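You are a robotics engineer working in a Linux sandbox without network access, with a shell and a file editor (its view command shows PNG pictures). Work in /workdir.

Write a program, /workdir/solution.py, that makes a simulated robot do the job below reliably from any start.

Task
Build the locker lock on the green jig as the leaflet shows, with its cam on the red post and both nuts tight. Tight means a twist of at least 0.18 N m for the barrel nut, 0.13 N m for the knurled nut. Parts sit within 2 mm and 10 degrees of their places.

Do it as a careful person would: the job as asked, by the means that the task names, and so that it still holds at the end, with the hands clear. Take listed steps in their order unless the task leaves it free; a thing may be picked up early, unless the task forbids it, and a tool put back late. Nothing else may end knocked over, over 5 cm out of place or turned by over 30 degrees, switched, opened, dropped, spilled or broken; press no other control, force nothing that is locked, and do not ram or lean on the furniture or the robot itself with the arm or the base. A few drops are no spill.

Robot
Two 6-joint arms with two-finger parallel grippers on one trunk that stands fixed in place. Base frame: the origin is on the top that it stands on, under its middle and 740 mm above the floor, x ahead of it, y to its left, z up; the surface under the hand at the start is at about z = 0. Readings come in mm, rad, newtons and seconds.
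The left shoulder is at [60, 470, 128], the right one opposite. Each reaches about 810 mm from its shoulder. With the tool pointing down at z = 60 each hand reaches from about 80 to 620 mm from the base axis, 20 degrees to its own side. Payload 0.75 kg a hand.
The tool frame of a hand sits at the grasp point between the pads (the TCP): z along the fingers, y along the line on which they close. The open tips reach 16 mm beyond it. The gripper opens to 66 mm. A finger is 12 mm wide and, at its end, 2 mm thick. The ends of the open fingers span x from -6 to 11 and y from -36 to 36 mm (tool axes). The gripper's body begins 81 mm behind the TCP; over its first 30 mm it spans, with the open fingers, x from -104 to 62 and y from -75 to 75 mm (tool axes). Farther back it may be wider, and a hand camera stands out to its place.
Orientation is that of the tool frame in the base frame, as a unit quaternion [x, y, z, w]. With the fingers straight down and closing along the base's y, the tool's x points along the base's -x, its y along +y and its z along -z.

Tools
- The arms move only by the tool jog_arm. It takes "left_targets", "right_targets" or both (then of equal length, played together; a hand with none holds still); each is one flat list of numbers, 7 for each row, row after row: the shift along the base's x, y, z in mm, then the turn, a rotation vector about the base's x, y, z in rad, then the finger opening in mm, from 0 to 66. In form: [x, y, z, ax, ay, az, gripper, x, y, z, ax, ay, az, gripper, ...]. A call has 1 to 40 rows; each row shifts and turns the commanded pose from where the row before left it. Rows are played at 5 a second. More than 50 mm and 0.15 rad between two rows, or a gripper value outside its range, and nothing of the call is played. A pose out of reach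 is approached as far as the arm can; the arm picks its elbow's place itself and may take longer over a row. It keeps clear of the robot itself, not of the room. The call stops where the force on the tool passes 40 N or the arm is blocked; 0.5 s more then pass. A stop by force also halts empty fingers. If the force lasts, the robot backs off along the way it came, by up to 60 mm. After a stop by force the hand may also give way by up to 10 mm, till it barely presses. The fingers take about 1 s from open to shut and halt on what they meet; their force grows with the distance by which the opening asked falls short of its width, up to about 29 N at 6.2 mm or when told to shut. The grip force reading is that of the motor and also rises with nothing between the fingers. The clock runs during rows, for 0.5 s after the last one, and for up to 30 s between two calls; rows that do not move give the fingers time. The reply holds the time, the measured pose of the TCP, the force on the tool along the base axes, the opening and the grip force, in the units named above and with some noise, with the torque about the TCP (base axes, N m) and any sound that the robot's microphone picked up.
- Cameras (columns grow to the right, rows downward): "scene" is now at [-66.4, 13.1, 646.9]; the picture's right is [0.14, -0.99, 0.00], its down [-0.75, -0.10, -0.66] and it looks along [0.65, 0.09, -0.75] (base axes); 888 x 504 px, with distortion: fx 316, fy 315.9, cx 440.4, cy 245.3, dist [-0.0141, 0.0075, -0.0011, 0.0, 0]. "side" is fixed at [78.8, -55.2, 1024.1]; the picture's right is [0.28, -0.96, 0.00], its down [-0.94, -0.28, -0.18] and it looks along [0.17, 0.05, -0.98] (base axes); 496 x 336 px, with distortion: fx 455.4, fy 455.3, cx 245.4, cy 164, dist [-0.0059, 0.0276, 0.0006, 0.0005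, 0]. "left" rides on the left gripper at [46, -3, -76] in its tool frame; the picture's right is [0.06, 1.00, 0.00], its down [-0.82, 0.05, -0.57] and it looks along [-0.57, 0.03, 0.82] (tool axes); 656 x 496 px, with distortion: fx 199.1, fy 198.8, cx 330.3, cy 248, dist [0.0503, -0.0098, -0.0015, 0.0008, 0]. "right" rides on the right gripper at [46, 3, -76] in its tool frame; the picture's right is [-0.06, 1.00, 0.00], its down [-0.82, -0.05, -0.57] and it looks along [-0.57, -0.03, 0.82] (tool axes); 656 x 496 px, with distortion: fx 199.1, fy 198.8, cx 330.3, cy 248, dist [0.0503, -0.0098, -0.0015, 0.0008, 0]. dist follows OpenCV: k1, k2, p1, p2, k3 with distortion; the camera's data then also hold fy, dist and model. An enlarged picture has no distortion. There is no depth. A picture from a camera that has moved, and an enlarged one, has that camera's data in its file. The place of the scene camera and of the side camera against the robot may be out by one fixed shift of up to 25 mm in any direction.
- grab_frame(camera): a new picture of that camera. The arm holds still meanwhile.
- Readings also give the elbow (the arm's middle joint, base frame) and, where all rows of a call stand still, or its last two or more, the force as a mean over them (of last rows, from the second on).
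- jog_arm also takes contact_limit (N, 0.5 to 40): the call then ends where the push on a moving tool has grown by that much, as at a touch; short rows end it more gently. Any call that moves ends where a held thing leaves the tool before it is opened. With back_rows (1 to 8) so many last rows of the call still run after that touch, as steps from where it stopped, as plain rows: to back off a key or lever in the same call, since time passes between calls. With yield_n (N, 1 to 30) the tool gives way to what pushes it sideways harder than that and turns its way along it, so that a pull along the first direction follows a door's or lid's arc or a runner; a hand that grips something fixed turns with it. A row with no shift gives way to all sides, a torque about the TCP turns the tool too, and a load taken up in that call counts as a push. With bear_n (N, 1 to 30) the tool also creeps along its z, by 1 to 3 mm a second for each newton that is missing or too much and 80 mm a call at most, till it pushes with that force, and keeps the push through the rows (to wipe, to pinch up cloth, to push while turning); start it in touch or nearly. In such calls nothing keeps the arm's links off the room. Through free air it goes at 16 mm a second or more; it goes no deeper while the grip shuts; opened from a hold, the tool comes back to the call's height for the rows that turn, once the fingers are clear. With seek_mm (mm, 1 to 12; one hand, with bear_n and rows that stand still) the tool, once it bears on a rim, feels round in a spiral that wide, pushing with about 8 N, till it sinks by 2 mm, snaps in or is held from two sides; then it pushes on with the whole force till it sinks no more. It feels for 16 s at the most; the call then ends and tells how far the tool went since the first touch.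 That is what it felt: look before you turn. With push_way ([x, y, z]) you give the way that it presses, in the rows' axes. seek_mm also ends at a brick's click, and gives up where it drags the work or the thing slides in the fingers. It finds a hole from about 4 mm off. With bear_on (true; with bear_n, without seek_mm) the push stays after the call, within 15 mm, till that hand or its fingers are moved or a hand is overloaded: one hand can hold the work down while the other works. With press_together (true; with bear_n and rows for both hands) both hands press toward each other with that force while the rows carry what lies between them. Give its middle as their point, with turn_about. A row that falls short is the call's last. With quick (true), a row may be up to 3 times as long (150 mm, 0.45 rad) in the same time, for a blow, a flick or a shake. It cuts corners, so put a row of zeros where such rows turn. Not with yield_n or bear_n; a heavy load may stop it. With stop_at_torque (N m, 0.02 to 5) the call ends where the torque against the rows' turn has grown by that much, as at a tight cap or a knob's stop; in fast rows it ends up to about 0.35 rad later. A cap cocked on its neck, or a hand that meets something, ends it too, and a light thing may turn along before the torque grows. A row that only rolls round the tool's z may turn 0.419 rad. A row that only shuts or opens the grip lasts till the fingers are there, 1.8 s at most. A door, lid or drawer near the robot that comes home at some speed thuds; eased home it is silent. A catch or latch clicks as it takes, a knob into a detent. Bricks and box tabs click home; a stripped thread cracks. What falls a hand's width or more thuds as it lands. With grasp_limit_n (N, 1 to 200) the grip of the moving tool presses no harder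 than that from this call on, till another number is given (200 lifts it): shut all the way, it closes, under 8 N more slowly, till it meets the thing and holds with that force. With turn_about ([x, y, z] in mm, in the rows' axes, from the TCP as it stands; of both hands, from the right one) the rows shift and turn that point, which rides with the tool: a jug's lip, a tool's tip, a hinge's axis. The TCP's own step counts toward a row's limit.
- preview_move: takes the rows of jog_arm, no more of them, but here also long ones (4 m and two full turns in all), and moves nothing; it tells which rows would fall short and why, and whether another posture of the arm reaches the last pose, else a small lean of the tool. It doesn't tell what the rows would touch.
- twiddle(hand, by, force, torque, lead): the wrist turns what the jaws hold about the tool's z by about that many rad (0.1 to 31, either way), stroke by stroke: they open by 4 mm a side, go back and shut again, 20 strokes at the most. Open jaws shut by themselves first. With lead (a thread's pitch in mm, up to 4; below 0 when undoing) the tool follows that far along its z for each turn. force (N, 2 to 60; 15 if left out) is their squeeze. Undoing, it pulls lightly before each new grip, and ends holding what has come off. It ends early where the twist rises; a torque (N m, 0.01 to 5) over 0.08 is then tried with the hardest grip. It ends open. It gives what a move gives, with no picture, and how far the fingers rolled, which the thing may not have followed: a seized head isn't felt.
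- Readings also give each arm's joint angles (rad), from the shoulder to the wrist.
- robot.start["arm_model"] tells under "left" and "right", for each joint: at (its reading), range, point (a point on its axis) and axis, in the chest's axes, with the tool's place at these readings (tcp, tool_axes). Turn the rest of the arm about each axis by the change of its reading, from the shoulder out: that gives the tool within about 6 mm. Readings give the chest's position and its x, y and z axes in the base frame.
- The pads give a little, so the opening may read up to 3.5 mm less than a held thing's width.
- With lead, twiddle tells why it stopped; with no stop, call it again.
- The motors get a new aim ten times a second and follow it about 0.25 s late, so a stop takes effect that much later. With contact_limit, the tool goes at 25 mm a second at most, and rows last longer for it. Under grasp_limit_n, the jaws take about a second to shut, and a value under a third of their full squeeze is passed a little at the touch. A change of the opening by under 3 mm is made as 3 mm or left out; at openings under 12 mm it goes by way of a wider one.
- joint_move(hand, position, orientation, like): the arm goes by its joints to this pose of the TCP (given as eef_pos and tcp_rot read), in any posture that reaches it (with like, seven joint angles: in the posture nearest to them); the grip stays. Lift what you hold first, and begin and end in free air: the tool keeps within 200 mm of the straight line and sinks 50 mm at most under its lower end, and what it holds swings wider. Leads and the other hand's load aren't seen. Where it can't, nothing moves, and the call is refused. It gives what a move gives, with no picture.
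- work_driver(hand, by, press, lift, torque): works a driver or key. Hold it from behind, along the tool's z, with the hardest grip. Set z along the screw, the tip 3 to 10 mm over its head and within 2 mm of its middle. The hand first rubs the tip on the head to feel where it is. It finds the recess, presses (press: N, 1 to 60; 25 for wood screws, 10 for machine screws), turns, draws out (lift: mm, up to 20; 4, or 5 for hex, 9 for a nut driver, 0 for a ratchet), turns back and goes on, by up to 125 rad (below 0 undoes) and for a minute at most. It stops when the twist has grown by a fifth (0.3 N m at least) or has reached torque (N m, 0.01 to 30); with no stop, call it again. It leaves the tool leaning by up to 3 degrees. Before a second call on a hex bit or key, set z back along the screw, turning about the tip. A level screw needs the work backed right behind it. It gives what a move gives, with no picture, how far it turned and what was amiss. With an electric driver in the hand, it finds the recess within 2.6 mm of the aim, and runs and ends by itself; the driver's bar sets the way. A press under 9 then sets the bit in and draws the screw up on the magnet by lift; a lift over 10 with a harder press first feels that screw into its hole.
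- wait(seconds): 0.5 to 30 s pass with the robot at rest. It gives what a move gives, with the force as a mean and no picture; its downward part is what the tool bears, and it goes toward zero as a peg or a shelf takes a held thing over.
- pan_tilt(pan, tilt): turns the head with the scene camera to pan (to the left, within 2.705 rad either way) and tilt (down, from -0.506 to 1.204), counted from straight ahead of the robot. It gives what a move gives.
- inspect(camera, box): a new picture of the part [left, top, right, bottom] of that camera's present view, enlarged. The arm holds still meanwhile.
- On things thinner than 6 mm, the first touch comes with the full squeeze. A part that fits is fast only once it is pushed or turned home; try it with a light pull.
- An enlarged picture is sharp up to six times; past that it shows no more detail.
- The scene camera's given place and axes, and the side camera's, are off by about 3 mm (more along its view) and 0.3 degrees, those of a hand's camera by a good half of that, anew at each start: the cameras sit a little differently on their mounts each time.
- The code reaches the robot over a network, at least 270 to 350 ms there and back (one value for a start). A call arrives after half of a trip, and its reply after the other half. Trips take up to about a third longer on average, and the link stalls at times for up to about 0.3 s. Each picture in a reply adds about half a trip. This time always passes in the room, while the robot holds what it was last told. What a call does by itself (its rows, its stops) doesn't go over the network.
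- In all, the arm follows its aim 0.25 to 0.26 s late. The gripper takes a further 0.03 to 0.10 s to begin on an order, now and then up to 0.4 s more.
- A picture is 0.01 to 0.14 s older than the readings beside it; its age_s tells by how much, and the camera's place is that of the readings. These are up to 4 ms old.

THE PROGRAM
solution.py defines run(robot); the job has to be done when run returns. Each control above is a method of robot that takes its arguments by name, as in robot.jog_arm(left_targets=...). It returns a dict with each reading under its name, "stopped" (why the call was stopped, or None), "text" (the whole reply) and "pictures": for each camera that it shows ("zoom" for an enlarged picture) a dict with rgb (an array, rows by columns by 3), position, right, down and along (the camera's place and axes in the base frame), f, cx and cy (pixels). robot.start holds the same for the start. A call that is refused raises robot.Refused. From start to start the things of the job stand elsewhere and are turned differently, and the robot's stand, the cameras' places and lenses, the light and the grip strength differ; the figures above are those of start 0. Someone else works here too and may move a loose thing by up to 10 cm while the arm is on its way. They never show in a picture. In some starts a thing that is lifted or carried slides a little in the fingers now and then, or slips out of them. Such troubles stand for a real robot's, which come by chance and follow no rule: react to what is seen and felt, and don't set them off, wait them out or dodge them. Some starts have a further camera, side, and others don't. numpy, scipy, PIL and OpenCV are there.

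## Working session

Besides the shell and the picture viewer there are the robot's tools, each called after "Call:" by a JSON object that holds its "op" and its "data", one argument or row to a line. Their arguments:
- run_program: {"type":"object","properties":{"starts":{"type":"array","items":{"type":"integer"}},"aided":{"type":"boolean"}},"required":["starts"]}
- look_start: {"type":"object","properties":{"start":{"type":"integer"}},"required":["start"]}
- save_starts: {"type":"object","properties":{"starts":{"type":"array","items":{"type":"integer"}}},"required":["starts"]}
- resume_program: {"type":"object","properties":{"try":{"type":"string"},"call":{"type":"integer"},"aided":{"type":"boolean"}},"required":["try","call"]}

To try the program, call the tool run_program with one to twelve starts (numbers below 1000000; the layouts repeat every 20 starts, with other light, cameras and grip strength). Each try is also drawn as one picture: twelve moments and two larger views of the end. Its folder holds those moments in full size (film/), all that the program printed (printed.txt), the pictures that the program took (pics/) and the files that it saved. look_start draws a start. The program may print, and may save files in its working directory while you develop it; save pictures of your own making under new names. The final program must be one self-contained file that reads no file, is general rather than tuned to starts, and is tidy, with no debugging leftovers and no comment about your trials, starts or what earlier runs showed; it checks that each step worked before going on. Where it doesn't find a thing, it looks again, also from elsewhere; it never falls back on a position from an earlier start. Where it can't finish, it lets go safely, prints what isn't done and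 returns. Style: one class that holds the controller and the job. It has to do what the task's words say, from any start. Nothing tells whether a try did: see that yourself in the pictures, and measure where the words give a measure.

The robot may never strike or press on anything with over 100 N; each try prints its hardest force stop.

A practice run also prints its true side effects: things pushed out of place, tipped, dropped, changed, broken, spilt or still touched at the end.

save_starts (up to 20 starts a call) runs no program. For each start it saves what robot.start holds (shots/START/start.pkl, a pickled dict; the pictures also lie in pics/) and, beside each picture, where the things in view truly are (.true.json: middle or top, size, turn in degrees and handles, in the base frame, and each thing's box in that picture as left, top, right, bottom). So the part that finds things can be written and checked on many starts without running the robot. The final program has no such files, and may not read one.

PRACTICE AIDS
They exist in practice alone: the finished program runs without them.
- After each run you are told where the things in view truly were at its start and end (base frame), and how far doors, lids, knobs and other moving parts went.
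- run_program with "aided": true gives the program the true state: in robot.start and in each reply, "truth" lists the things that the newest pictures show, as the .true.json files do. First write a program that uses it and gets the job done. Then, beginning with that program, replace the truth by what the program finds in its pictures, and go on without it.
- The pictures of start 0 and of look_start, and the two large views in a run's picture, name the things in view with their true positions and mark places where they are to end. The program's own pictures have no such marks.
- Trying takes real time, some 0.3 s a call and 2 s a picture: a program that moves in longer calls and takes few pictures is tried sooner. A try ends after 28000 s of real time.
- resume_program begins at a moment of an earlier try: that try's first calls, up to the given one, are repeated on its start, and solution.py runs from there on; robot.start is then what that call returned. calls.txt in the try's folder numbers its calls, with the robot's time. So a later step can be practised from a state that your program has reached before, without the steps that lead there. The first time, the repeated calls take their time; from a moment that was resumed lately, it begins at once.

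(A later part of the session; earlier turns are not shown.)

```bash
cd /workdir && cat src/a_geom.py src/b_models.py
```

```text
"""Builds the locker lock on its jig.

Every thing is known by a model of stacked prisms and is located by fitting the model's edges to
enlarged pictures. The scene camera finds the parts; the hand cameras guide picking and fitting.
Lengths are in mm, angles in rad, and a pose is a 4 x 4 matrix.
"""
from itertools import product
from types import SimpleNamespace as Record

import cv2
import numpy as np
from scipy.optimize import least_squares
from scipy.spatial.transform import Rotation

DEG = np.pi / 180
UP = np.array([0.0, 0.0, 1.0])


# ---------------------------------------------------------------- poses

def pose(place=(0, 0, 0), turn=(0, 0, 0)):
    result = np.eye(4)
    result[:3, :3] = cv2.Rodrigues(np.array(turn, float))[0]
    result[:3, 3] = place
    return result


def spin(angle):
    return pose(turn=(0, 0, angle))


def rise(height):
    return pose((0, 0, height))


def inv(frame):
    result = np.eye(4)
    result[:3, :3] = frame[:3, :3].T
    result[:3, 3] = -frame[:3, 3] @ frame[:3, :3]
    return result


def apply(frame, points):
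    return np.asarray(points, float) @ frame[:3, :3].T + frame[:3, 3]


def moved(frame, step):
    """The frame shifted by step[:3] and turned about its own origin by step[3:]."""
    result = pose(frame[:3, 3] + step[:3], step[3:])
    result[:3, :3] = result[:3, :3] @ frame[:3, :3]
    return result


def gap(start, end):
    """The step that moves one frame onto another."""
    turn = Rotation.from_matrix(end[:3, :3] @ start[:3, :3].T).as_rotvec()
    return np.concatenate([end[:3, 3] - start[:3, 3], turn])


def norm(vectors):
    return np.linalg.norm(vectors, axis=-1)


def unit(vectors):
    return vectors / np.maximum(norm(vectors), 1e-9)[..., None]


def wrap(angle, period=2 * np.pi):
    return (angle + period / 2) % period - period / 2


def yaw_of(frame):
    return np.arctan2(frame[1, 0] - frame[0, 1], frame[0, 0] + frame[1, 1])


def tilt_of(frame):
    return np.arccos(np.clip(frame[2, 2], -1, 1))


def heading(angle):
    return np.stack([np.cos(angle), np.sin(angle), 0 * np.asarray(angle)], -1)


def around(point, radius, count=8):
    return np.asarray(point) + radius * heading(np.arange(count) * 2 * np.pi / count)


# ---------------------------------------------------------------- shapes

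def outline(radius=np.inf, flats=(), at=(0, 0), corner=0.0):
    """A convex outline: a disc cut by flats (direction, distance), with corners rounded so much."""
    flats = np.array(flats, float).reshape(-1, 2)
    at = np.array([*at, 0.0])
    normals = heading(flats[:, 0])
    return Record(radius=radius, at=at, corner=corner, normals=normals, limits=flats[:, 1] + normals @ at)


def oblong(length, width, at=(0, 0), corner=0.0):
    return outline(flats=[(k * np.pi / 2, (width if k % 2 else length) / 2) for k in range(4)], at=at, corner=corner)


def hexagon(across, at=(0, 0), turn=0.0):
    return outline(flats=[(turn + k * np.pi / 3, across / 2) for k in range(6)], at=at)


def double_d(radius, across):
    return outline(radius, [(np.pi / 2, across / 2), (-np.pi / 2, across / 2)])


def prism(low, high, shape, holes=(), chamfer=0.0, bevel=0.0, trust=1.0):
    """An upright solid. A chamfer cuts its top edge, a bevel rounds all; trust weighs its edges."""
    return Record(low=low, high=high, shape=shape, holes=holes, chamfer=chamfer, bevel=bevel, trust=trust,
                  normals=np.vstack([shape.normals, UP, -UP]), limits=np.r_[shape.limits, high - chamfer, -low])


def beyond(shape, points):
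    """How far the points lie outside an outline, seen from above."""
    result = norm((points - shape.at)[..., :2]) - shape.radius
    if len(shape.limits):
        result = np.maximum(result, (points @ shape.normals.T - shape.limits).max(-1))
    return result


def trace(shape, step):
    """Points along an outline with their outward normals, and its sharp corners."""
    points, normals, corners = [], [], []
    if np.isfinite(shape.radius):
        count = max(16, 4 * int(np.pi * shape.radius / step / 2))
        out = heading((np.arange(count) + 0.5) * 2 * np.pi / count)
        out = out[beyond(shape, shape.at + shape.radius * out) < 1e-6]
        points.append(shape.at + shape.radius * out)
        normals.append(out)
    depths = shape.limits - shape.normals @ shape.at
    for out, depth in zip(shape.normals, depths):
        along = np.cross(UP, out)
        ahead = shape.normals @ along > 1e-6
        ends = (depths - depth * shape.normals @ out)[ahead] / (shape.normals @ along)[ahead]
        half = min([np.sqrt(shape.radius ** 2 - depth ** 2), *ends])
        count = max(2, int(2 * (half - shape.corner) / step + 0.37))
        places = ((np.arange(count) + 0.5) / count * 2 - 1) * (half - shape.corner)
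        points.append(shape.at + depth * out + places[:, None] * along)
        normals.append(np.tile(out, (count, 1)))
        if not shape.corner and not np.isfinite(shape.radius):
            corners.append(shape.at + depth * out + half * along)
    return np.vstack(points), np.vstack(normals), corners


def body(step, *prisms):
    """A model: its prisms, and points along their level edges with the normals of both faces."""
    rows = []

    def ring(points, height, walls, face, solid, rounded=False):
        same = np.ones((len(points), 1))
        centres = points + height * UP - solid.bevel * (walls + face * UP)
        rows.append(np.hstack([centres, walls, same * [face, solid.bevel, rounded or solid.bevel > 0, solid.trust]]))

    for solid in prisms:
        points, walls, solid.corners = trace(solid.shape, step)
        ring(points, solid.low, walls, -1, solid)
        ring(points - solid.chamfer * walls, solid.high, walls, 1, solid)
        if solid.chamfer:
            ring(points, solid.high - solid.chamfer, walls, 1, solid, rounded=True)
        for hole in solid.holes:
            points, walls, _ = trace(hole, step)
            ring(points, solid.low, -walls, -1, solid)
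            ring(points, solid.high, -walls, 1, solid)
    rows = np.vstack(rows)
    keep = rows[:, 9] > 0
    for solid in prisms:
        flush = np.where(rows[:, 6] > 0, solid.high, solid.low) == rows[:, 2]
        inside = beyond(solid.shape, rows[:, :3] + 0.05 * rows[:, 3:6]) < -solid.chamfer
        for hole in solid.holes:
            inside &= beyond(hole, rows[:, :3] + 0.05 * rows[:, 3:6]) > 0
            keep &= ~((np.where(rows[:, 6] > 0, solid.low, solid.high) == rows[:, 2])
                      & (np.abs(beyond(hole, rows[:, :3])) < 0.01))
        keep &= ~(flush & inside)
    rows = rows[keep]
    return Record(prisms=prisms, step=step, points=rows[:, :3], walls=rows[:, 3:6], faces=rows[:, 6],
                  bevels=rows[:, 7], rounded=rows[:, 8] > 0, trust=rows[:, 9],
                  height=max(solid.high for solid in prisms))


def crossing(shape, normals, limits, points, rays, grow):
    """Where the rays enter and leave a convex solid, as shares of their lengths."""
    enter, leave = np.zeros(len(points)), np.ones(len(points))
    if len(limits):
        speed = rays @ normals.T + 1e-12
        at = (limits + grow - points @ normals.T) / speed
        enter = np.maximum(enter, np.where(speed < 0, at, 0).max(1))
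        leave = np.minimum(leave, np.where(speed > 0, at, 1).min(1))
    if np.isfinite(shape.radius):
        start, flat = (points - shape.at)[:, :2], rays[:, :2]
        square = (flat ** 2).sum(1) + 1e-12
        middle = -(start * flat).sum(1) / square
        half = np.sqrt(np.maximum(middle ** 2 - ((start ** 2).sum(1) - (shape.radius + grow) ** 2) / square, 0))
        enter, leave = np.maximum(enter, middle - half), np.minimum(leave, middle + half)
    return enter, leave


def hidden(model, points, eye, grow):
    """Which points the model, grown by so much, hides from the eye."""
    result = np.zeros(len(points), bool)
    rays = eye - points
    for solid in model.prisms:
        enter, leave = crossing(solid.shape, solid.normals, solid.limits, points, rays, grow - 0.5 * solid.bevel)
        hit = leave > enter
        for hole in solid.holes:
            first, last = crossing(hole, hole.normals, hole.limits, points, rays, -grow)
            hit &= (enter < first) | (leave > last)
        result |= hit
    return result


def edges(model, eye):
    """The model's edges that the eye sees: points, directions and weights. One without prisms is all wire."""
    if not model.prisms:
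        return model.points, model.directions, np.ones(len(model.points))
    sight = unit(eye - model.points)
    along = np.cross(UP, model.walls)
    faces = model.faces[:, None] * UP
    wall_seen, face_seen = (sight * model.walls).sum(1), (sight * faces).sum(1)
    out = unit(np.cross(along, sight))
    out *= np.sign((out * (model.walls + faces)).sum(1))[:, None]
    keep = np.where(model.rounded, wall_seen * face_seen < 0, (wall_seen > 0) | (face_seen > 0))
    points, directions = [(model.points + model.bevels[:, None] * out)[keep]], [along[keep]]
    weights = [model.trust[keep]]
    for solid in model.prisms:
        shape, feet = solid.shape, np.reshape(solid.corners, (-1, 3))
        count = int((solid.high - solid.chamfer - solid.low) / model.step / 2 + 0.37)
        if not solid.trust or not count:
            continue
        to_eye = (eye - shape.at)[:2]
        if norm(to_eye) > shape.radius:
            sides = np.arctan2(to_eye[1], to_eye[0]) + np.array([-1, 1]) * np.arccos(shape.radius / norm(to_eye))
            feet = shape.at + shape.radius * heading(sides)
            feet = feet[beyond(shape, feet) < 1e-6]
        elif solid.bevel and len(feet):
            signs = np.sign(feet - shape.at)
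            facing = (eye - feet) * signs
            out = unit(np.cross(UP, eye - feet))
            out *= np.sign((out * signs).sum(1))[:, None]
            feet = (feet + solid.bevel * (out - signs))[facing[:, 0] * facing[:, 1] < 0]
        heights = solid.low + (np.arange(count) + 0.5) / count * (solid.high - solid.chamfer - solid.low)
        points.append((feet[:, None] + heights[:, None] * UP).reshape(-1, 3))
        directions.append(np.tile(UP, (len(points[-1]), 1)))
        weights.append(np.full(len(points[-1]), solid.trust))
    points, directions, weights = np.vstack(points), np.vstack(directions), np.concatenate(weights)
    seen = ~hidden(model, points, eye, -0.03)
    return points[seen], directions[seen], weights[seen]


# ---------------------------------------------------------------- things

# The jig's origin lies on the table under its pedestal, with x toward the red post.
JIG = body(
    2.0,
    prism(0, 8, oblong(104, 136, (10, 0)), bevel=1.8),
    prism(8, 50.3, oblong(9.76, 13.71, (50, 0))),
    prism(8, 27.9, outline(12.77)),
    prism(27.9, 37, oblong(7.76, 2.4)),
    *[prism(8, 11.9, hexagon(8.8, (x, y), np.pi / 2), chamfer=0.4) for x in (-31, 51) for y in (-56, 56)],
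    *[prism(8, 33.6, oblong(27.6, 13.8, (0, y))) for y in (-46, 46)],
    *[prism(33.6, 40.9, outline(2.96, at=(0, y)), bevel=0.01) for y in (-46, 46)],
    *[prism(42.89, 42.9, outline(1.78, at=(0, y))) for y in (-46, 46)])

# A part's origin is the middle of its underside, with its axes as it sits on the jig.
PLUG = body(
    0.5,
    prism(0, 3, outline(10.5)),
    prism(3, 18.9, outline(8), bevel=0.01),
    prism(3, 20.89, outline(7.23), trust=0),
    prism(20.89, 20.9, outline(7.23)),
    prism(20.9, 25.7, oblong(8.13, 8.13)),
    prism(25.7, 35.2, outline(2.94), chamfer=0.95))
BARREL = body(
    0.6,
    prism(0, 2.7, outline(14.5), [outline(8.19)]),
    prism(2.7, 14.45, double_d(10.96, 19.6), [outline(8.19)]),
    prism(14.45, 16.9, outline(10), [outline(8.19)]))
PLATE = body(1.2, prism(0, 2.5, oblong(44, 110, corner=5),
                        [double_d(11.22, 20.18), outline(3.26, at=(0, 46)), outline(3.26, at=(0, -46))]))
WASHER = body(0.7, prism(0, 2, outline(16), [outline(11.4)]))
NUT = body(0.7, prism(0, 7, hexagon(27), [outline(11.16)]))
DRIVE = body(0.6, prism(0, 2.1, outline(10.5), [oblong(8.52, 8.52)]))
CAM = body(0.8, prism(0, 3.2, outline(10.5), [oblong(8.52, 8.52)]), prism(0, 3.2, oblong(50.8, 19.07, (30.4, 0), 4)))
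KNURL = body(0.6, prism(0, 8.9, outline(10.9), [outline(3.1)]))

BOARD = body(3.0, prism(0, 10, oblong(110, 170)))
# The leaflet's origin is the middle of its lower edge, with x up the sheet.
LEAFLET = body(6.0, prism(-1, 0, oblong(297, 420, (148.5, 0))), prism(-90, -2, oblong(297, 420, (148.5, 0)), trust=0))
LEAFLET_LEAN = pose(turn=(0, -62 * DEG, 0))
BLOCK = body(50.0, prism(-400, 0, oblong(2000, 2000)))

# The robot's own stand, in its base frame: the camera's mast and the feet of the arms.
STAND = [(body(8.0, solid), frame) for solid, frame in (
    (prism(0, 25, outline(53)), pose()),
    (prism(0, 55, oblong(68, 68)), pose()),
    (prism(0, 400, outline(23)), pose((0, 0, 30), (0, -0.26, 0))),
    *[(solid, pose((60, y, 0))) for y in (-470, 470) for solid in (
        prism(0, 22, outline(103)), prism(0, 150, outline(66)), prism(0, 70, oblong(150, 110, (-130, 0))))])]


def make_part(name, model, period, tilts=(14, 28, 43, 60, 80), jaws=None, flips=True, stand=0.0, pitch=0.0, torque=0.0, **facts):
    """A part with what is known of it.

    period: the turn after which it looks the same, 0 if it is round. tilts: those at which it may rest.
    jaws: the turns of the jaws against it that meet its flats. flips: either side may be up.
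    stand: how high its stand holds it over its board. pitch, torque: of a nut; the torque is the reading
    to tighten it to, which includes the wrist's friction. seat: the height of its underside in the lock.
    entry: the height at which it can first catch. past: the height under which it has found its way.
    width, pinch, reach: how wide it is gripped, at which of its points, and with which of the tool's.
    tint: its colour, see tints().
    """
    middle = (model.points.min(0) + model.points.max(0)) / 2
    size = norm(model.points - middle).max()
    level = [spin(turn) for turn in np.arange(0, max(period * DEG - 0.01, 0.01), min(15 * DEG, 5.5 / size))]
    askew = [pose(turn=lean) @ turn for tilt in np.multiply(tilts, DEG)
             for lean in around((0, 0, 0), tilt, 4 * int(4.5 * np.sin(tilt) + 1))
             for turn in level[::max(1, len(level) // 2)]]
    return Record(name=name, model=model, period=period * DEG, middle=middle, size=size, level=level,
                  askew=askew, points=model.points[::len(model.points) // 90], jaws=jaws, flips=flips,
                  stand=stand, pitch=pitch, torque=torque, **facts)


# In the leaflet's order.
PARTS = (
    make_part("plug", PLUG, 90, tilts=(25, 52, 75, 99, 120), flips=False, seat=27.6, entry=39, past=31,
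              width=16, pinch=(0, 0, 12), reach=(3.3, 0, 11), tint=(-0.4, 0.47)),
    make_part("barrel", BARREL, 180, tilts=(18, 36, 60, 85, 106, 130, 155, 180), jaws=(0, 180), flips=False, seat=30.9, entry=49,
              past=34, width=19.6, pinch=(0, 0, 10), reach=(3.3, 0, 11), tint=(0.0, 0.04)),
    make_part("door plate", PLATE, 180, jaws=(90, 270), stand=10, seat=33.7, entry=47.8, past=37.5,
              width=44, pinch=(0, 0, 1.2), reach=(3.3, 0, 12.5), tint=(-0.44, 0.49)),
    make_part("large washer", WASHER, 0, stand=9, seat=36.1, entry=47.8, past=41,
              width=32, pinch=(0, 0, 1), reach=(3.3, 0, 13), tint=(-0.04, 0.15)),
    make_part("barrel nut", NUT, 60, tilts=(20, 42, 66, 90), jaws=range(30, 360, 60), pitch=1.5, torque=0.40, seat=38.4,
              entry=47.8, past=47.5, width=27, pinch=(0, 0, 4), reach=(0, 0, 13.5), tint=(0.14, -0.5)),
    make_part("drive washer", DRIVE, 90, stand=9, seat=48.4, entry=53.6, past=52.3,
              width=21, pinch=(0, 0, 1), reach=(3.3, 0, 13), tint=(0.48, -0.29)),
    make_part("cam", CAM, 360, jaws=(0, 180), stand=9, seat=50.4, entry=53.6, past=52.2,
              width=19.1, pinch=(14, 0, 1.6), reach=(3.3, 0, 12.5), tint=(-0.08, 0.17)),
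    make_part("knurled nut", KNURL, 0, tilts=(15, 35, 62, 90), pitch=1.0, torque=0.30, seat=53.5, entry=63.1, past=61,
              width=21.8, pinch=(0, 0, 5), reach=(0, 0, 13.5), tint=(0.14, -0.55)))


def convex(*planes):
    """A model of one convex solid. Each plane is given by its outward normal and one of its points."""
    planes = np.array(planes, float)
    normals = unit(planes[:, 0])
    solid = Record(shape=outline(), holes=(), bevel=0, normals=normals, limits=(normals * planes[:, 1]).sum(1))
    return Record(prisms=[solid], halo=0.7)


def wires(lines):
    """A model of straight edges, each given by its two ends."""
    return Record(prisms=(), points=np.vstack([np.linspace(*line, 12) for line in lines]),
                  directions=np.repeat([unit(end - start) for start, end in lines], 12, 0))


def lattice(*spans):
    return np.stack(np.meshgrid(*(np.linspace(low, high, int((high - low) / 22) + 2) for low, high in spans)),
                    -1).reshape(-1, 3)


# The gripper, in the tool frame.
DOWN = pose(turn=(0, np.pi, 0))
FINGERS = {side: convex(((0, -side, -0.06), (0, 0, 16)), ((0, side, 0.39), (0, 1.5 * side, 16)),
                        ((1, 0, 0.28), (8.2, 0, 16)), ((-1, 0, 0.39), (-1.7, 0, 16)), ((0, 0, 1), (0, 0, 16)))
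           for side in (-1, 1)}
FINGER_POINTS = np.array([(x, y, 16 - back) for back in (*np.arange(0, 45, 2.5), 47, 56, 66)
                          for x in np.linspace(-1.7 - 0.39 * back, 8.2 + 0.3 * back, 5)
                          for y in (0.06 * back, 1.5 + 0.39 * back)])
# The edges of the open fingers' ends that the hand camera sees against the background.
FINGERTIPS = wires([np.multiply(line, (1, side, 1)) for side in (-1, 1) for line in (
    ((-0.5, 32.93, 16), (7.5, 32.96, 16)), ((8.75, 34.63, 15), (11.83, 36.11, 4)),
    ((-1.88, 33.04, 15), (-6.17, 34.3, 4)))])
HAND_POINTS = np.vstack([lattice((-20, 20), (-75, 75), (-100, -76)), lattice((42, 62), (-7, 7), (-88, -74)),
                         lattice((-100, -60), (-22, 22), (-104, -90)), lattice((-113, -99), (-22, 22), (-135, -116)),
                         lattice((-38, 32), (-30, 30), (-140, -126)), lattice((-35, 35), (-35, 35), (-225, -211))])


def finger_points(*openings):
    one = np.vstack([FINGER_POINTS + (0, opening / 2, 0) for opening in openings])
    return np.vstack([one, one * (1, -1, 1)])


def make_grip(part, turn, pitch=0.0):
    """The part's pose in the tool frame, with the jaws turned about its axis and the tool pitched off it."""
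    corner = np.clip(6 * pitch, -3, 3)
    return pose(np.add(part.reach, (corner, 0, 0)), (0, pitch, 0)) @ inv(DOWN) @ spin(-turn) @ inv(pose(part.pinch))


def distance(things, points):
    """How far each point lies outside the nearest of the things, which are (model, pose)."""
    result = np.full(points.shape[:-1], np.inf)
    for model, frame in things:
        local = apply(inv(frame), points)
        for solid in model.prisms:
            outside = np.maximum((local @ solid.normals.T - solid.limits).max(-1),
                                 norm((local - solid.shape.at)[..., :2]) - solid.shape.radius)
            result = np.minimum(result, outside)
    return result
```

```bash
cd /workdir && cat src/c_vision.py
```

```text
# ---------------------------------------------------------------- pictures

def grain_of(image):
    steps = norm(image[::3, 2::3] - image[::3, :-2:3])
    return max(float(np.quantile(np.r_[steps[steps > 0], 0], 0.4)), 0.8)


def make_view(picture):
    """A picture with its camera, smoothed a little."""
    frame = np.eye(4)
    axes = np.array([picture["right"], picture["down"], picture["along"]]).T
    frame[:3, :3] = Rotation.from_matrix(axes).as_matrix()
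    frame[:3, 3] = picture["position"]
    image = cv2.GaussianBlur(np.asarray(picture["rgb"], np.float32), (0, 0), 0.7)
    return Record(image=image, frame=frame, f=picture["f"], centre=np.array([picture["cx"], picture["cy"]]),
                  size=np.array(image.shape[1::-1]), grain=grain_of(image), maps={})


def project(view, points):
    local = apply(inv(view.frame), points)
    return view.centre + view.f * local[..., :2] / np.maximum(local[..., 2:], 1.0)


def ray(view, pixels):
    flat = (np.asarray(pixels, float) - view.centre) / view.f
    return np.concatenate([flat, np.ones_like(flat[..., :1])], -1) @ view.frame[:3, :3].T


def on_level(view, pixels, height):
    """Where the pixels' rays meet a level plane."""
    rays, eye = ray(view, pixels), view.frame[:3, 3]
    return eye + rays * (height - eye[2]) / rays[..., 2:]


def colours(view, pixels):
    grid = np.asarray(pixels, np.float32)
    flat = cv2.remap(view.image, grid.reshape(len(grid), -1, 2), None, cv2.INTER_LINEAR,
                     borderMode=cv2.BORDER_REPLICATE)
    return flat.reshape(*grid.shape[:-1], 3)


def sketch(view, model, frame, screens=(), margin=3):
    """The model's edges as the view shows them. Screens are (model, pose) that may stand in front."""
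    eye = view.frame[:3, 3]
    local, directions, weights = edges(model, apply(inv(frame), eye))
    points = apply(frame, local)
    pixels = project(view, points)
    keep = ((pixels > margin) & (pixels < view.size - 1 - margin)).all(1)
    for screen, place in screens:
        back = inv(place)
        keep &= ~hidden(screen, apply(back, points), apply(back, eye), getattr(screen, "halo", -0.3))
    along = project(view, points + 0.01 * directions @ frame[:3, :3].T) - pixels
    across = unit(along)[:, ::-1] * [1, -1]
    return Record(local=local[keep], points=points[keep], pixels=pixels[keep], across=across[keep],
                  weights=weights[keep], share=weights[keep].sum() / max(weights.sum(), 1e-9))


def edge_candidates(view, drawn, reach, most=4):
    """Offsets and strengths (0 to 1) of the sharp picture edges that run beside each drawn point."""
    offsets = np.arange(-reach - 5, reach + 6)
    along = drawn.across[:, ::-1] * [1, -1]
    grid = (drawn.pixels[:, None, None] + offsets[:, None, None] * drawn.across[:, None, None]
            + np.array([-2.4, -1.2, 0, 1.2, 2.4])[:, None] * along[:, None, None])
    patch = colours(view, grid)
    profile = patch.mean(2)
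    slope = norm(profile[:, 2:] - profile[:, :-2])
    askew = norm(patch[:, 5:-5, 4] - patch[:, 5:-5, 0]) / 2.4
    middle, before, after = slope[:, 4:-4], slope[:, 3:-5], slope[:, 5:-3]
    sharp = np.maximum(middle - np.maximum(np.minimum(slope[:, :-8], slope[:, 8:]), 1.5 * askew), 0)
    sharp = np.where((middle > before) & (middle >= after), sharp, 0) / view.grain
    places = offsets[5:-5] + 0.5 * (after - before) / np.maximum(2 * middle - before - after, 1e-6)
    best = np.argsort(-sharp, axis=1)[:, :most]
    sharp = np.take_along_axis(sharp, best, 1)
    places = np.clip(np.take_along_axis(places, best, 1), -reach - 1, reach + 1)
    return places, 0.7 * sharp ** 2 / (sharp ** 2 + 2.0) + 0.3 * sharp / (sharp + 8.0)


def pixel_rates(view, drawn, origin):
    """How fast each drawn point crosses its edge as the model moves and turns about the origin."""
    local = apply(inv(view.frame), drawn.points)
    depth = local[:, 2:]
    inward = -(drawn.across * local[:, :2]).sum(1, keepdims=True) / depth
    shift = (view.f / depth * np.hstack([drawn.across, inward])) @ view.frame[:3, :3].T
    return np.hstack([shift, np.cross(drawn.points - origin, shift)])


def fit(view, model, frame, spread, screens=(), reaches=(8, 3, 2), least=0.3):
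    """Moves the model onto the picture's edges.

    spread tells how far off the pose may be, along and about each axis. The result holds the pose and a
    score: the share of the edges in view that were found, cut if under the least share is in view.
    """
    anchor, prior = frame, np.diag(1 / np.square(spread))
    for reach in reaches:
        drawn = sketch(view, model, frame, screens)
        if len(drawn.points) < 12:
            return Record(pose=frame, score=0.0)
        places, strengths = edge_candidates(view, drawn, reach)
        rates = pixel_rates(view, drawn, frame[:3, 3])
        pull, step = prior @ gap(frame, anchor), np.zeros(6)
        for width in np.geomspace(0.5 * reach, max(0.6, 0.12 * reach), 8):
            likely = strengths * np.exp(-0.5 * ((places - (rates @ step)[:, None]) / width) ** 2)
            shares = likely / (0.15 + likely.sum(1, keepdims=True)) * strengths * drawn.weights[:, None]
            shares /= (1.0 + width) ** 2
            firmness = rates.T * shares.sum(1) @ rates + prior
            step = np.linalg.solve(firmness, rates.T @ (shares * places).sum(1) + pull)
        frame = moved(frame, step)
    found = (strengths * np.exp(-0.5 * (places - (rates @ step)[:, None]) ** 2)).max(1)
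    return Record(pose=frame, score=float(np.average(found, weights=drawn.weights)) * min(1, drawn.share / least))


def edge_maps(view, shrink):
    """For eight directions, how near a sharp edge is to each pixel of the shrunken picture."""
    if shrink not in view.maps:
        small = cv2.resize(view.image, None, fx=1 / shrink, fy=1 / shrink, interpolation=cv2.INTER_AREA)
        small = small - cv2.GaussianBlur(small, (0, 0), 2.0) * 0.8
        dx, dy = cv2.Sobel(small, -1, 1, 0, scale=0.25), cv2.Sobel(small, -1, 0, 1, scale=0.25)
        xx, yy, xy = (dx * dx).sum(2), (dy * dy).sum(2), (dx * dy).sum(2)
        power, angle = np.hypot(xx - yy, 2 * xy), 0.5 * np.arctan2(2 * xy, xx - yy)
        columns, rows = np.meshgrid(*(np.arange(n, dtype=np.float32) for n in power.shape[::-1]))
        crest = np.ones(power.shape, bool)
        for side in (-1.2, 1.2):
            beside = cv2.remap(power, columns + side * np.cos(angle), rows + side * np.sin(angle), cv2.INTER_LINEAR)
            crest &= power >= beside
        sharp = np.sqrt(power) / view.grain
        strength = crest * (0.7 * sharp ** 2 / (sharp ** 2 + 6.0) + 0.3 * sharp / (sharp + 12.0))
        maps = [strength * np.maximum(np.cos(2 * (angle - k * np.pi / 8)), 0) ** 2 for k in range(8)]
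        view.maps[shrink] = [cv2.GaussianBlur(cv2.dilate(m, np.ones((3, 3))), (0, 0), 0.8) for m in maps]
    return view.maps[shrink]


def slide(view, model, frame, radius, screens=(), shrink=2, most=2):
    """The best (score, pose) that come of sliding the model across the view by up to radius mm."""
    drawn = sketch(view, model, frame, screens, margin=-40)
    if len(drawn.points) < 12:
        return []
    maps = edge_maps(view, shrink)
    middle = drawn.points.mean(0)
    depth = apply(inv(view.frame), middle)[2]
    span = int(radius * view.f / depth / shrink) + 1
    every = max(1, len(drawn.points) // 110)
    cells = np.round((drawn.pixels[::every] + 0.5) / shrink - 0.5).astype(int) - span
    kinds = np.round(np.arctan2(drawn.across[::every, 1], drawn.across[::every, 0]) * 8 / np.pi).astype(int) % 8
    weights = (drawn.weights[::every] / drawn.weights[::every].sum()).tolist()
    side = 2 * span + 1
    total = np.zeros((side, side), np.float32)
    for (left, top), kind, weight in zip(cells.tolist(), kinds, weights):
        piece = maps[kind][max(top, 0):max(top + side, 0), max(left, 0):max(left + side, 0)]
        row, column = max(-top, 0), max(-left, 0)
        if piece.size:
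            total[row:row + piece.shape[0], column:column + piece.shape[1]] += weight * piece
    results = []
    for _ in range(most):
        _, score, _, cell = cv2.minMaxLoc(total)
        cv2.circle(total, cell, 4, 0, -1)
        shift = view.frame[:3, :2] @ (np.array(cell) - span) * shrink * depth / view.f
        results.append((score, pose(shift) @ frame))
    return results


def best(fits):
    return max(fits, key=lambda found: found.score)


def search(view, model, guesses, radius, spread, screens=(), shrink=2, tries=4, least=0.3):
    """The best fit that starts from any of the guessed poses, each slid by up to radius mm."""
    starts = [start for guess in guesses for start in slide(view, model, guess, radius, screens, shrink)]
    starts.sort(key=lambda start: -start[0])
    return best([Record(pose=guesses[0], score=0.0)]
                + [fit(view, model, frame, spread, screens, (4 * shrink, 4, 2), least) for _, frame in starts[:tries]])


def recognise(view, part, place, radius, screens, heights=(0,), unsure=6.0):
    """The best fit of the part near the place, level or not. Its height is unsure by so many mm."""
    def attempt(attitudes, rises, lean, shrink):
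        guesses = [pose(apply(place - attitude, part.middle) + up * UP) @ attitude
                   for attitude in attitudes for up in rises]
        spread = (9, 9, unsure, lean, lean, 0.15)
        found = search(view, part.model, guesses, radius, spread, screens, shrink, tries=4 * shrink)
        return best(fit(view, part.model, found.pose @ turn, spread, screens, (5, 3, 2)) for turn in part.level[:12])

    level = attempt(part.level, heights, 0.003, 2)
    if level.score > 0.8:
        return level
    askew = attempt([place] + [level.pose @ attitude for attitude in part.askew],
                    heights if part.size > 25 else (0,), 0.15, 3)
    if part.flips and askew.pose[2, 2] < 0:
        askew.pose = askew.pose @ pose((0, 0, part.model.height), (np.pi, 0, 0))
    return askew if askew.score > level.score + 0.05 and tilt_of(askew.pose) > 0.06 else level


def top_view(views, low, high):
    """Pictures from one eye, redrawn as if it looked straight down, with a pixel for each mm of table."""
    eye, size = views[0].frame[:3, 3], np.subtract(high, low).astype(int)
    top = Record(image=np.zeros((*size[::-1], 3), np.float32), frame=pose(eye, (np.pi, 0, 0)), f=eye[2],
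                 centre=np.array([eye[0] - low[0], high[1] - eye[1]]), size=size, maps={})
    ground = on_level(top, np.stack(np.meshgrid(*map(np.arange, size)), -1), 0)
    for view in views:
        pixels = project(view, ground)
        inside = ((pixels >= 0) & (pixels <= view.size - 1)).all(-1)
        top.image[inside] = colours(view, pixels)[inside]
    top.seen, top.grain = top.image.any(-1), grain_of(top.image)
    top.table = np.median(tints(top.image[top.seen], 0), 0)
    return top


def tints(image, table):
    """Colours apart from their brightness: the logarithms of red and blue over green, less the table's."""
    logs = np.log(image + 6)
    return logs[..., ::2] - logs[..., 1:2] - table


def likeness(seen, tint):
    """How like the tint (0 to 1) the seen ones are, allowing for paler and deeper shades."""
    tint = np.array(tint)
    nearest = np.clip(seen @ tint / (tint @ tint), 0.5, 1.5)[..., None] * tint
    return np.exp(-0.5 * (norm(seen - nearest) / (0.06 + 0.08 * norm(tint))) ** 2)


def tint_match(view, part, place, table):
    """How like the part's tint (0 to 1) a good share of the view is where the part would be."""
    solid = part.model.prisms[0]
    points, walls, _ = trace(solid.shape, 1.0)
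    spots = apply(place, points - 1.2 * walls + solid.high / 2 * UP)
    return np.quantile(likeness(tints(colours(view, project(view, spots)), table), part.tint), 0.7)


def open_ground(top, covers, grounds):
    """Where the top view shows neither a thing that covers the table nor an edge of one that parts lie on."""
    mask = cv2.erode(top.seen.astype(np.uint8), np.ones((7, 7)))
    for model, frame in covers:
        hull = cv2.convexHull(project(top, apply(frame, model.points)).clip(-9000, 9000).astype(np.int32))
        cv2.fillConvexPoly(mask, hull, 0)
        cv2.polylines(mask, [hull], True, 0, 7)
    for model, frame in grounds:
        for pixel in sketch(top, model, frame).pixels.round().astype(int).tolist():
            cv2.circle(mask, pixel, 4, 0, -1)
    return mask


def peaks(promise, count, apart):
    """The pixels of the highest peaks with their heights."""
    for _ in range(count):
        _, height, _, pixel = cv2.minMaxLoc(promise)
        cv2.circle(promise, pixel, apart, 0, -1)
        yield pixel, height


def promise_of(top, tint, mask):
    """How much each place looks like a small thing of the tint: edges of all directions beside that colour."""
    logs = np.log(top.image + 30)
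    dx, dy = cv2.Sobel(logs, -1, 1, 0, scale=0.25), cv2.Sobel(logs, -1, 0, 1, scale=0.25)
    power = (dx * dx + dy * dy).sum(2)
    like = likeness(tints(cv2.GaussianBlur(top.image, (0, 0), 0.8), top.table), tint).astype(np.float32)
    weight = mask * cv2.dilate(cv2.blur(like, (2, 2)), np.ones((3, 3))) * power / (power + 0.03) ** 2
    xx, yy, xy = (cv2.GaussianBlur(weight * (a * b).sum(2), (0, 0), 9) for a, b in ((dx, dx), (dy, dy), (dx, dy)))
    return xx + yy - np.hypot(xx - yy, 2 * xy)
```

```bash
cd /workdir && cat src/d_arm.py src/e_class.py
```

```text
# ---------------------------------------------------------------- arms

JOINTS = [0, 1, 3, 4, 5, 6]
WAIST, SHOULDER, ELBOW, FOREARM, WRIST, ROLL = range(6)
# How far the command must run ahead of each joint before its friction lets it move.
FRICTION = np.array([2.4, 18.3, 8.5, 5.5, 4.5, 3.5]) / 1000


def make_chain(start, hand):
    """The arm's joints as the robot describes them."""
    model, chest = start["arm_model"][hand], np.array(start["chest position"])
    turn = Rotation.from_matrix(np.transpose(model["tool_axes"])).as_rotvec()
    return Record(zero=np.array(model["at"])[JOINTS], limits=np.array(model["range"])[JOINTS],
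                  points=np.array(model["point"])[JOINTS] + chest, axes=unit(np.array(model["axis"])[JOINTS]),
                  tool=pose(model["tcp"] + chest, turn))


def forward(chain, joints, tip=np.eye(4)):
    """The pose of a frame that rides with the tool, and how fast each joint moves it."""
    frame, points, axes = np.eye(4), [], []
    for point, axis, angle in zip(chain.points, chain.axes, joints - chain.zero):
        points.append(apply(frame, point))
        axes.append(frame[:3, :3] @ axis)
        turn = pose(turn=axis * angle)
        turn[:3, 3] = point - turn[:3, :3] @ point
        frame = frame @ turn
    frame = frame @ chain.tool @ tip
    return frame, np.hstack([np.cross(axes, frame[:3, 3] - points), axes]).T


def inverse(chain, target, joints):
    """The joint angles near the given ones that put the tool at the target, or as near as they can."""
    for _ in range(25):
        frame, rates = forward(chain, joints)
        step = np.linalg.lstsq(rates, gap(frame, target), rcond=1e-5)[0]
        joints = joints + step / max(1, np.abs(step).max() / 0.4)
        if np.abs(step).max() < 1e-4:
            break
    return joints


# ---------------------------------------------------------------- the job

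HOVER = 42  # how far back from a grip the hand looks and waits
STUD = 63.1  # the height of the lock's top
ABOVE = 73  # the height at which a part is brought over the lock
SEATED = 1.4  # how far from its seat a part that sits right may seem
TURN_WEIGHT = np.repeat([1, 60], 3)  # makes one measure, in mm, of a shift and a turn


class LockBuilder:
    """Controls both arms and builds the lock.

    Poses are in the jig's frame unless said otherwise. A step that goes wrong raises RuntimeError.
    """

    def __init__(self, robot):
        self.robot = robot
        self.cameras = {name: make_view(picture) for name, picture in robot.start["pictures"].items()}
        self.head, self.scene_base = self.cameras["scene"].frame, np.eye(4)
        self.arms = [self.make_arm(hand) for hand in ("left", "right")]
        self.room, self.stand, self.leaflets, self.boards, self.stands = [], [], [], [], []
        self.lying, self.fitted = {}, []
        self.fitter, self.upset, self.tried, self.mistaken = None, False, [], []
        self.read(robot.start)
        for arm in self.arms:
            arm.command = arm.reading
            arm.mount = arm.given_mount = inv(arm.reading) @ self.cameras[arm.hand].frame

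    def make_arm(self, hand):
        return Record(hand=hand, side=1 if hand == "left" else -1, chain=make_chain(self.robot.start, hand),
                      base=np.eye(4), offsets=np.zeros(6), bias=np.zeros(6), opening=66.0,
                      sightings=[], tips=[], table=np.zeros(2), part=None, grip=np.eye(4), parked=False)

    # ------------------------------------------------------------ moving

    def read(self, reply):
        for arm in self.arms:
            turn = Rotation.from_quat(reply[arm.hand + "_tcp_rot"]).as_rotvec()
            arm.reading = pose(reply[arm.hand + "_eef_pos"], turn)
            joints = np.array(reply[arm.hand + "_joint angles"])[JOINTS]
            frame, rates = forward(arm.chain, joints)
            trust = rates.T / np.repeat([0.06, 0.0008], 3) ** 2
            arm.joints = joints + np.linalg.solve(trust @ rates + np.eye(6) / 0.0006 ** 2,
                                                  trust @ gap(frame, arm.reading))
            arm.width = reply[arm.hand + "_grip_width"]
        return reply

    def tool(self, arm, joints=None):
        """Where the tool truly is at the present readings, or at the given ones."""
        return arm.base @ forward(arm.chain, (arm.joints if joints is None else joints) + arm.offsets)[0]

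    def rates(self, arm, tip):
        rates = forward(arm.chain, arm.joints + arm.offsets, tip)[1]
        return np.kron(np.eye(2), arm.base[:3, :3]) @ rates

    def solve(self, arm, target):
        """The readings at which the tool truly is at the target, or None if it is out of reach."""
        chain, target = arm.chain, inv(arm.base) @ target
        before, after = chain.tool[:3, 3] - chain.points[WAIST], target[:3, 3] - chain.points[WAIST]
        swing = np.arctan2(np.cross(before, after) @ chain.axes[WAIST], before[:2] @ after[:2])
        joints = np.array([chain.zero[WAIST] + swing, 0.3, 1.6, 0, 1.2, 0])
        joints[ROLL] = arm.side * yaw_of(inv(target) @ forward(chain, joints)[0])
        joints = inverse(chain, target, joints)
        missed = norm(gap(forward(chain, joints)[0], target))
        joints = wrap(joints - arm.offsets)
        inside = (joints > chain.limits[:, 0] + 0.06) & (joints < chain.limits[:, 1] - 0.06)
        return joints if missed < 0.01 and inside.all() and joints[ELBOW] > 0.3 and joints[WRIST] > 0.2 else None

    def jog(self, arm, steps, **options):
        """Plays steps of the commanded pose and keeps track of it."""
        rows = [value for step in steps for value in (*step.tolist(), arm.opening)]
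        reply = self.read(self.robot.jog_arm(**{arm.hand + "_targets": rows}, **options))
        if said(reply): dbg('SAID', said(reply))  #D
        arm.parked = False
        for step in steps:
            arm.command = moved(arm.command, step)
        if reply["stopped"] or "out of reach" in reply["text"]:
            arm.command = forward(arm.chain, self.aim(arm, arm.joints))[0]
            if "torque grew" not in str(reply["stopped"]):
                raise RuntimeError(f"the {arm.hand} arm did not get there: {reply['stopped'] or 'out of reach'}")
        return reply

    def play(self, arm, aims, **options):
        """Sends the arm through these commanded joint angles."""
        steps, command = [], arm.command
        for aim in aims:
            step = gap(command, forward(arm.chain, aim)[0])
            count = int(max(norm(step[:3]) / 48, norm(step[3:]) / 0.145)) + 1
            for _ in range(count):
                steps.append(np.r_[(step[:3] / count).round(1), (step[3:] / count).round(3)])
                command = moved(command, steps[-1])
        for first in range(0, len(steps), 40):
            self.jog(arm, steps[first:first + 40], **options)

    def roll(self, arm, angle, pace=0.4, **options):
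        """Rolls the tool about its own axis."""
        count = int(abs(angle) / pace) + 1
        step = np.r_[0, 0, 0, arm.command[:3, 2] * angle / count].round(4)
        return self.jog(arm, [step] * count, **options)

    def reset_command(self, arm):
        """Gives the arm, in free air, a command that is known: the one that keeps it where it is."""
        aim = self.aim(arm, arm.joints)
        arm.command = forward(arm.chain, aim)[0]
        self.read(self.robot.joint_move(hand=arm.hand, position=arm.command[:3, 3].tolist(),
                                        orientation=Rotation.from_matrix(arm.command[:3, :3]).as_quat().tolist(),
                                        like=np.insert(aim, 2, 0).tolist()))

    def aim(self, arm, joints, change=0):
        """The command that, against sag and friction, brings the joints there by this change or holds them."""
        wrist = apply(forward(arm.chain, joints)[0], (0, 0, -200)) - arm.chain.points[SHOULDER]
        sag = np.array([0, norm(wrist[:2]) * 4.7e-5, 0.0095, 0, 0, 0])
        return joints - sag + arm.bias + np.sign(change) * FRICTION

    def learn(self, arm, goal, gain):
        """Corrects the commands by how far the joints have come to rest from their goal."""
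        arm.bias = np.clip(arm.bias + gain * np.clip(goal - arm.joints, -0.006, 0.006), -0.02, 0.02)

    def route(self, arm, goals, pace):
        """Joint angles along straight lines through the postures, at most pace mm apart."""
        if any(goal is None for goal in goals):
            raise RuntimeError(f"a pose is out of the {arm.hand} arm's reach")
        path = []
        for start, end in zip([arm.joints, *goals], goals):
            first, last = forward(arm.chain, start)[0], forward(arm.chain, end)[0]
            turn = np.abs(end - start)[[WAIST, FOREARM, ROLL]].sum()
            count = int(max(norm((last - first)[:3, 3]) / pace, turn / 0.12, norm((last - first)[:3, 2]) / 0.06)) + 1
            for share in np.arange(1, count + 1) / count:
                joints = start + share * (end - start)
                frame = forward(arm.chain, joints)[0]
                frame[:3, 3] = first[:3, 3] + share * (last - first)[:3, 3]
                path.append(inverse(arm.chain, frame, joints))
        return path

    def follow(self, arm, path):
        ways, aims = np.zeros(6), []
        for before, joints in zip([arm.joints, *path], path):
            ways = np.clip(ways + joints - before, -0.003, 0.003)
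            aims.append(self.aim(arm, joints, np.fix(ways / 0.002)))
        self.play(arm, aims + aims[-1:] * 2)
        self.learn(arm, path[-1], 0.1)
        dbg('  glide', len(aims), d6(gap(self.tool(arm, path[-1]), self.tool(arm))), (arm.bias * 1000).round())  #D

    def glide(self, arm, *targets, pace=20):
        """Moves the tool along straight lines through the poses."""
        self.follow(arm, self.route(arm, [self.solve(arm, target) for target in targets], pace))

    def correction(self, arm, target, tip, slack=0.25):
        """The change of as few joints as will do that brings the tip frame to the target."""
        error, rates = gap(self.tool(arm) @ tip, target), self.rates(arm, tip)
        change = np.linalg.solve(rates, error)
        rest = [joint for joint in (ELBOW, FOREARM) if abs(change[joint]) < 0.016]
        used = [WAIST, SHOULDER, WRIST, ROLL]
        instead = np.linalg.solve(rates[[0, 1, 2, 5]][:, used], rates[[0, 1, 2, 5]][:, rest] @ change[rest])
        if np.abs(instead).max() < 0.045:
            change[used] += instead
            change[rest] = 0
        effects = np.abs(change) * np.maximum(norm(rates[:3].T), 30) * (1, 0.5, 1, 1, 1, 1)
        return np.where(effects > slack, change, 0)

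    def steer(self, arm, target, tip=np.eye(4), slack=0.5):
        """Nudges the joints in free air till the tip frame, which rides with the tool, is at the target."""
        for attempt in range(8):
            error = gap(self.tool(arm) @ tip, target)
            if max(norm(error[:2]), abs(error[2]) / 1.5, 25 * norm(error[3:])) < slack * (1 + attempt / 10):
                break
            change = self.correction(arm, target, tip)
            goal = arm.joints + change
            self.play(arm, [self.aim(arm, goal, change)])
            self.learn(arm, goal, 0.15)
            dbg('  steer', (change * 1000).round(), ((arm.joints - goal) * 1000).round(), d6(gap(target, self.tool(arm) @ tip)))  #D

    def sink(self, arm, target, tip=np.eye(4)):
        """Lowers the tip frame in small steps to the target, or till something bears it."""
        stalls = 0
        while (height := (self.tool(arm) @ tip - target)[2, 3]) > 0.5 and stalls < 2:
            step = min(height + 0.3, 2.0 + stalls)
            change = self.correction(arm, rise(height - step) @ target, tip)
            self.play(arm, [self.aim(arm, arm.joints + change, change)])
            stalls = stalls + 1 if (self.tool(arm) @ tip - target)[2, 3] > height - 0.35 else 0
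            dbg('  sink', (change * 1000).round(), d6(gap(target, self.tool(arm) @ tip)), self.robot.last[arm.hand + '_force'][2])  #D

    def set_jaws(self, arm, opening, **options):
        arm.opening = float(np.clip(opening, 0, 66))
        self.play(arm, [self.aim(arm, arm.joints)] * (4 if opening else 7), **options)
```

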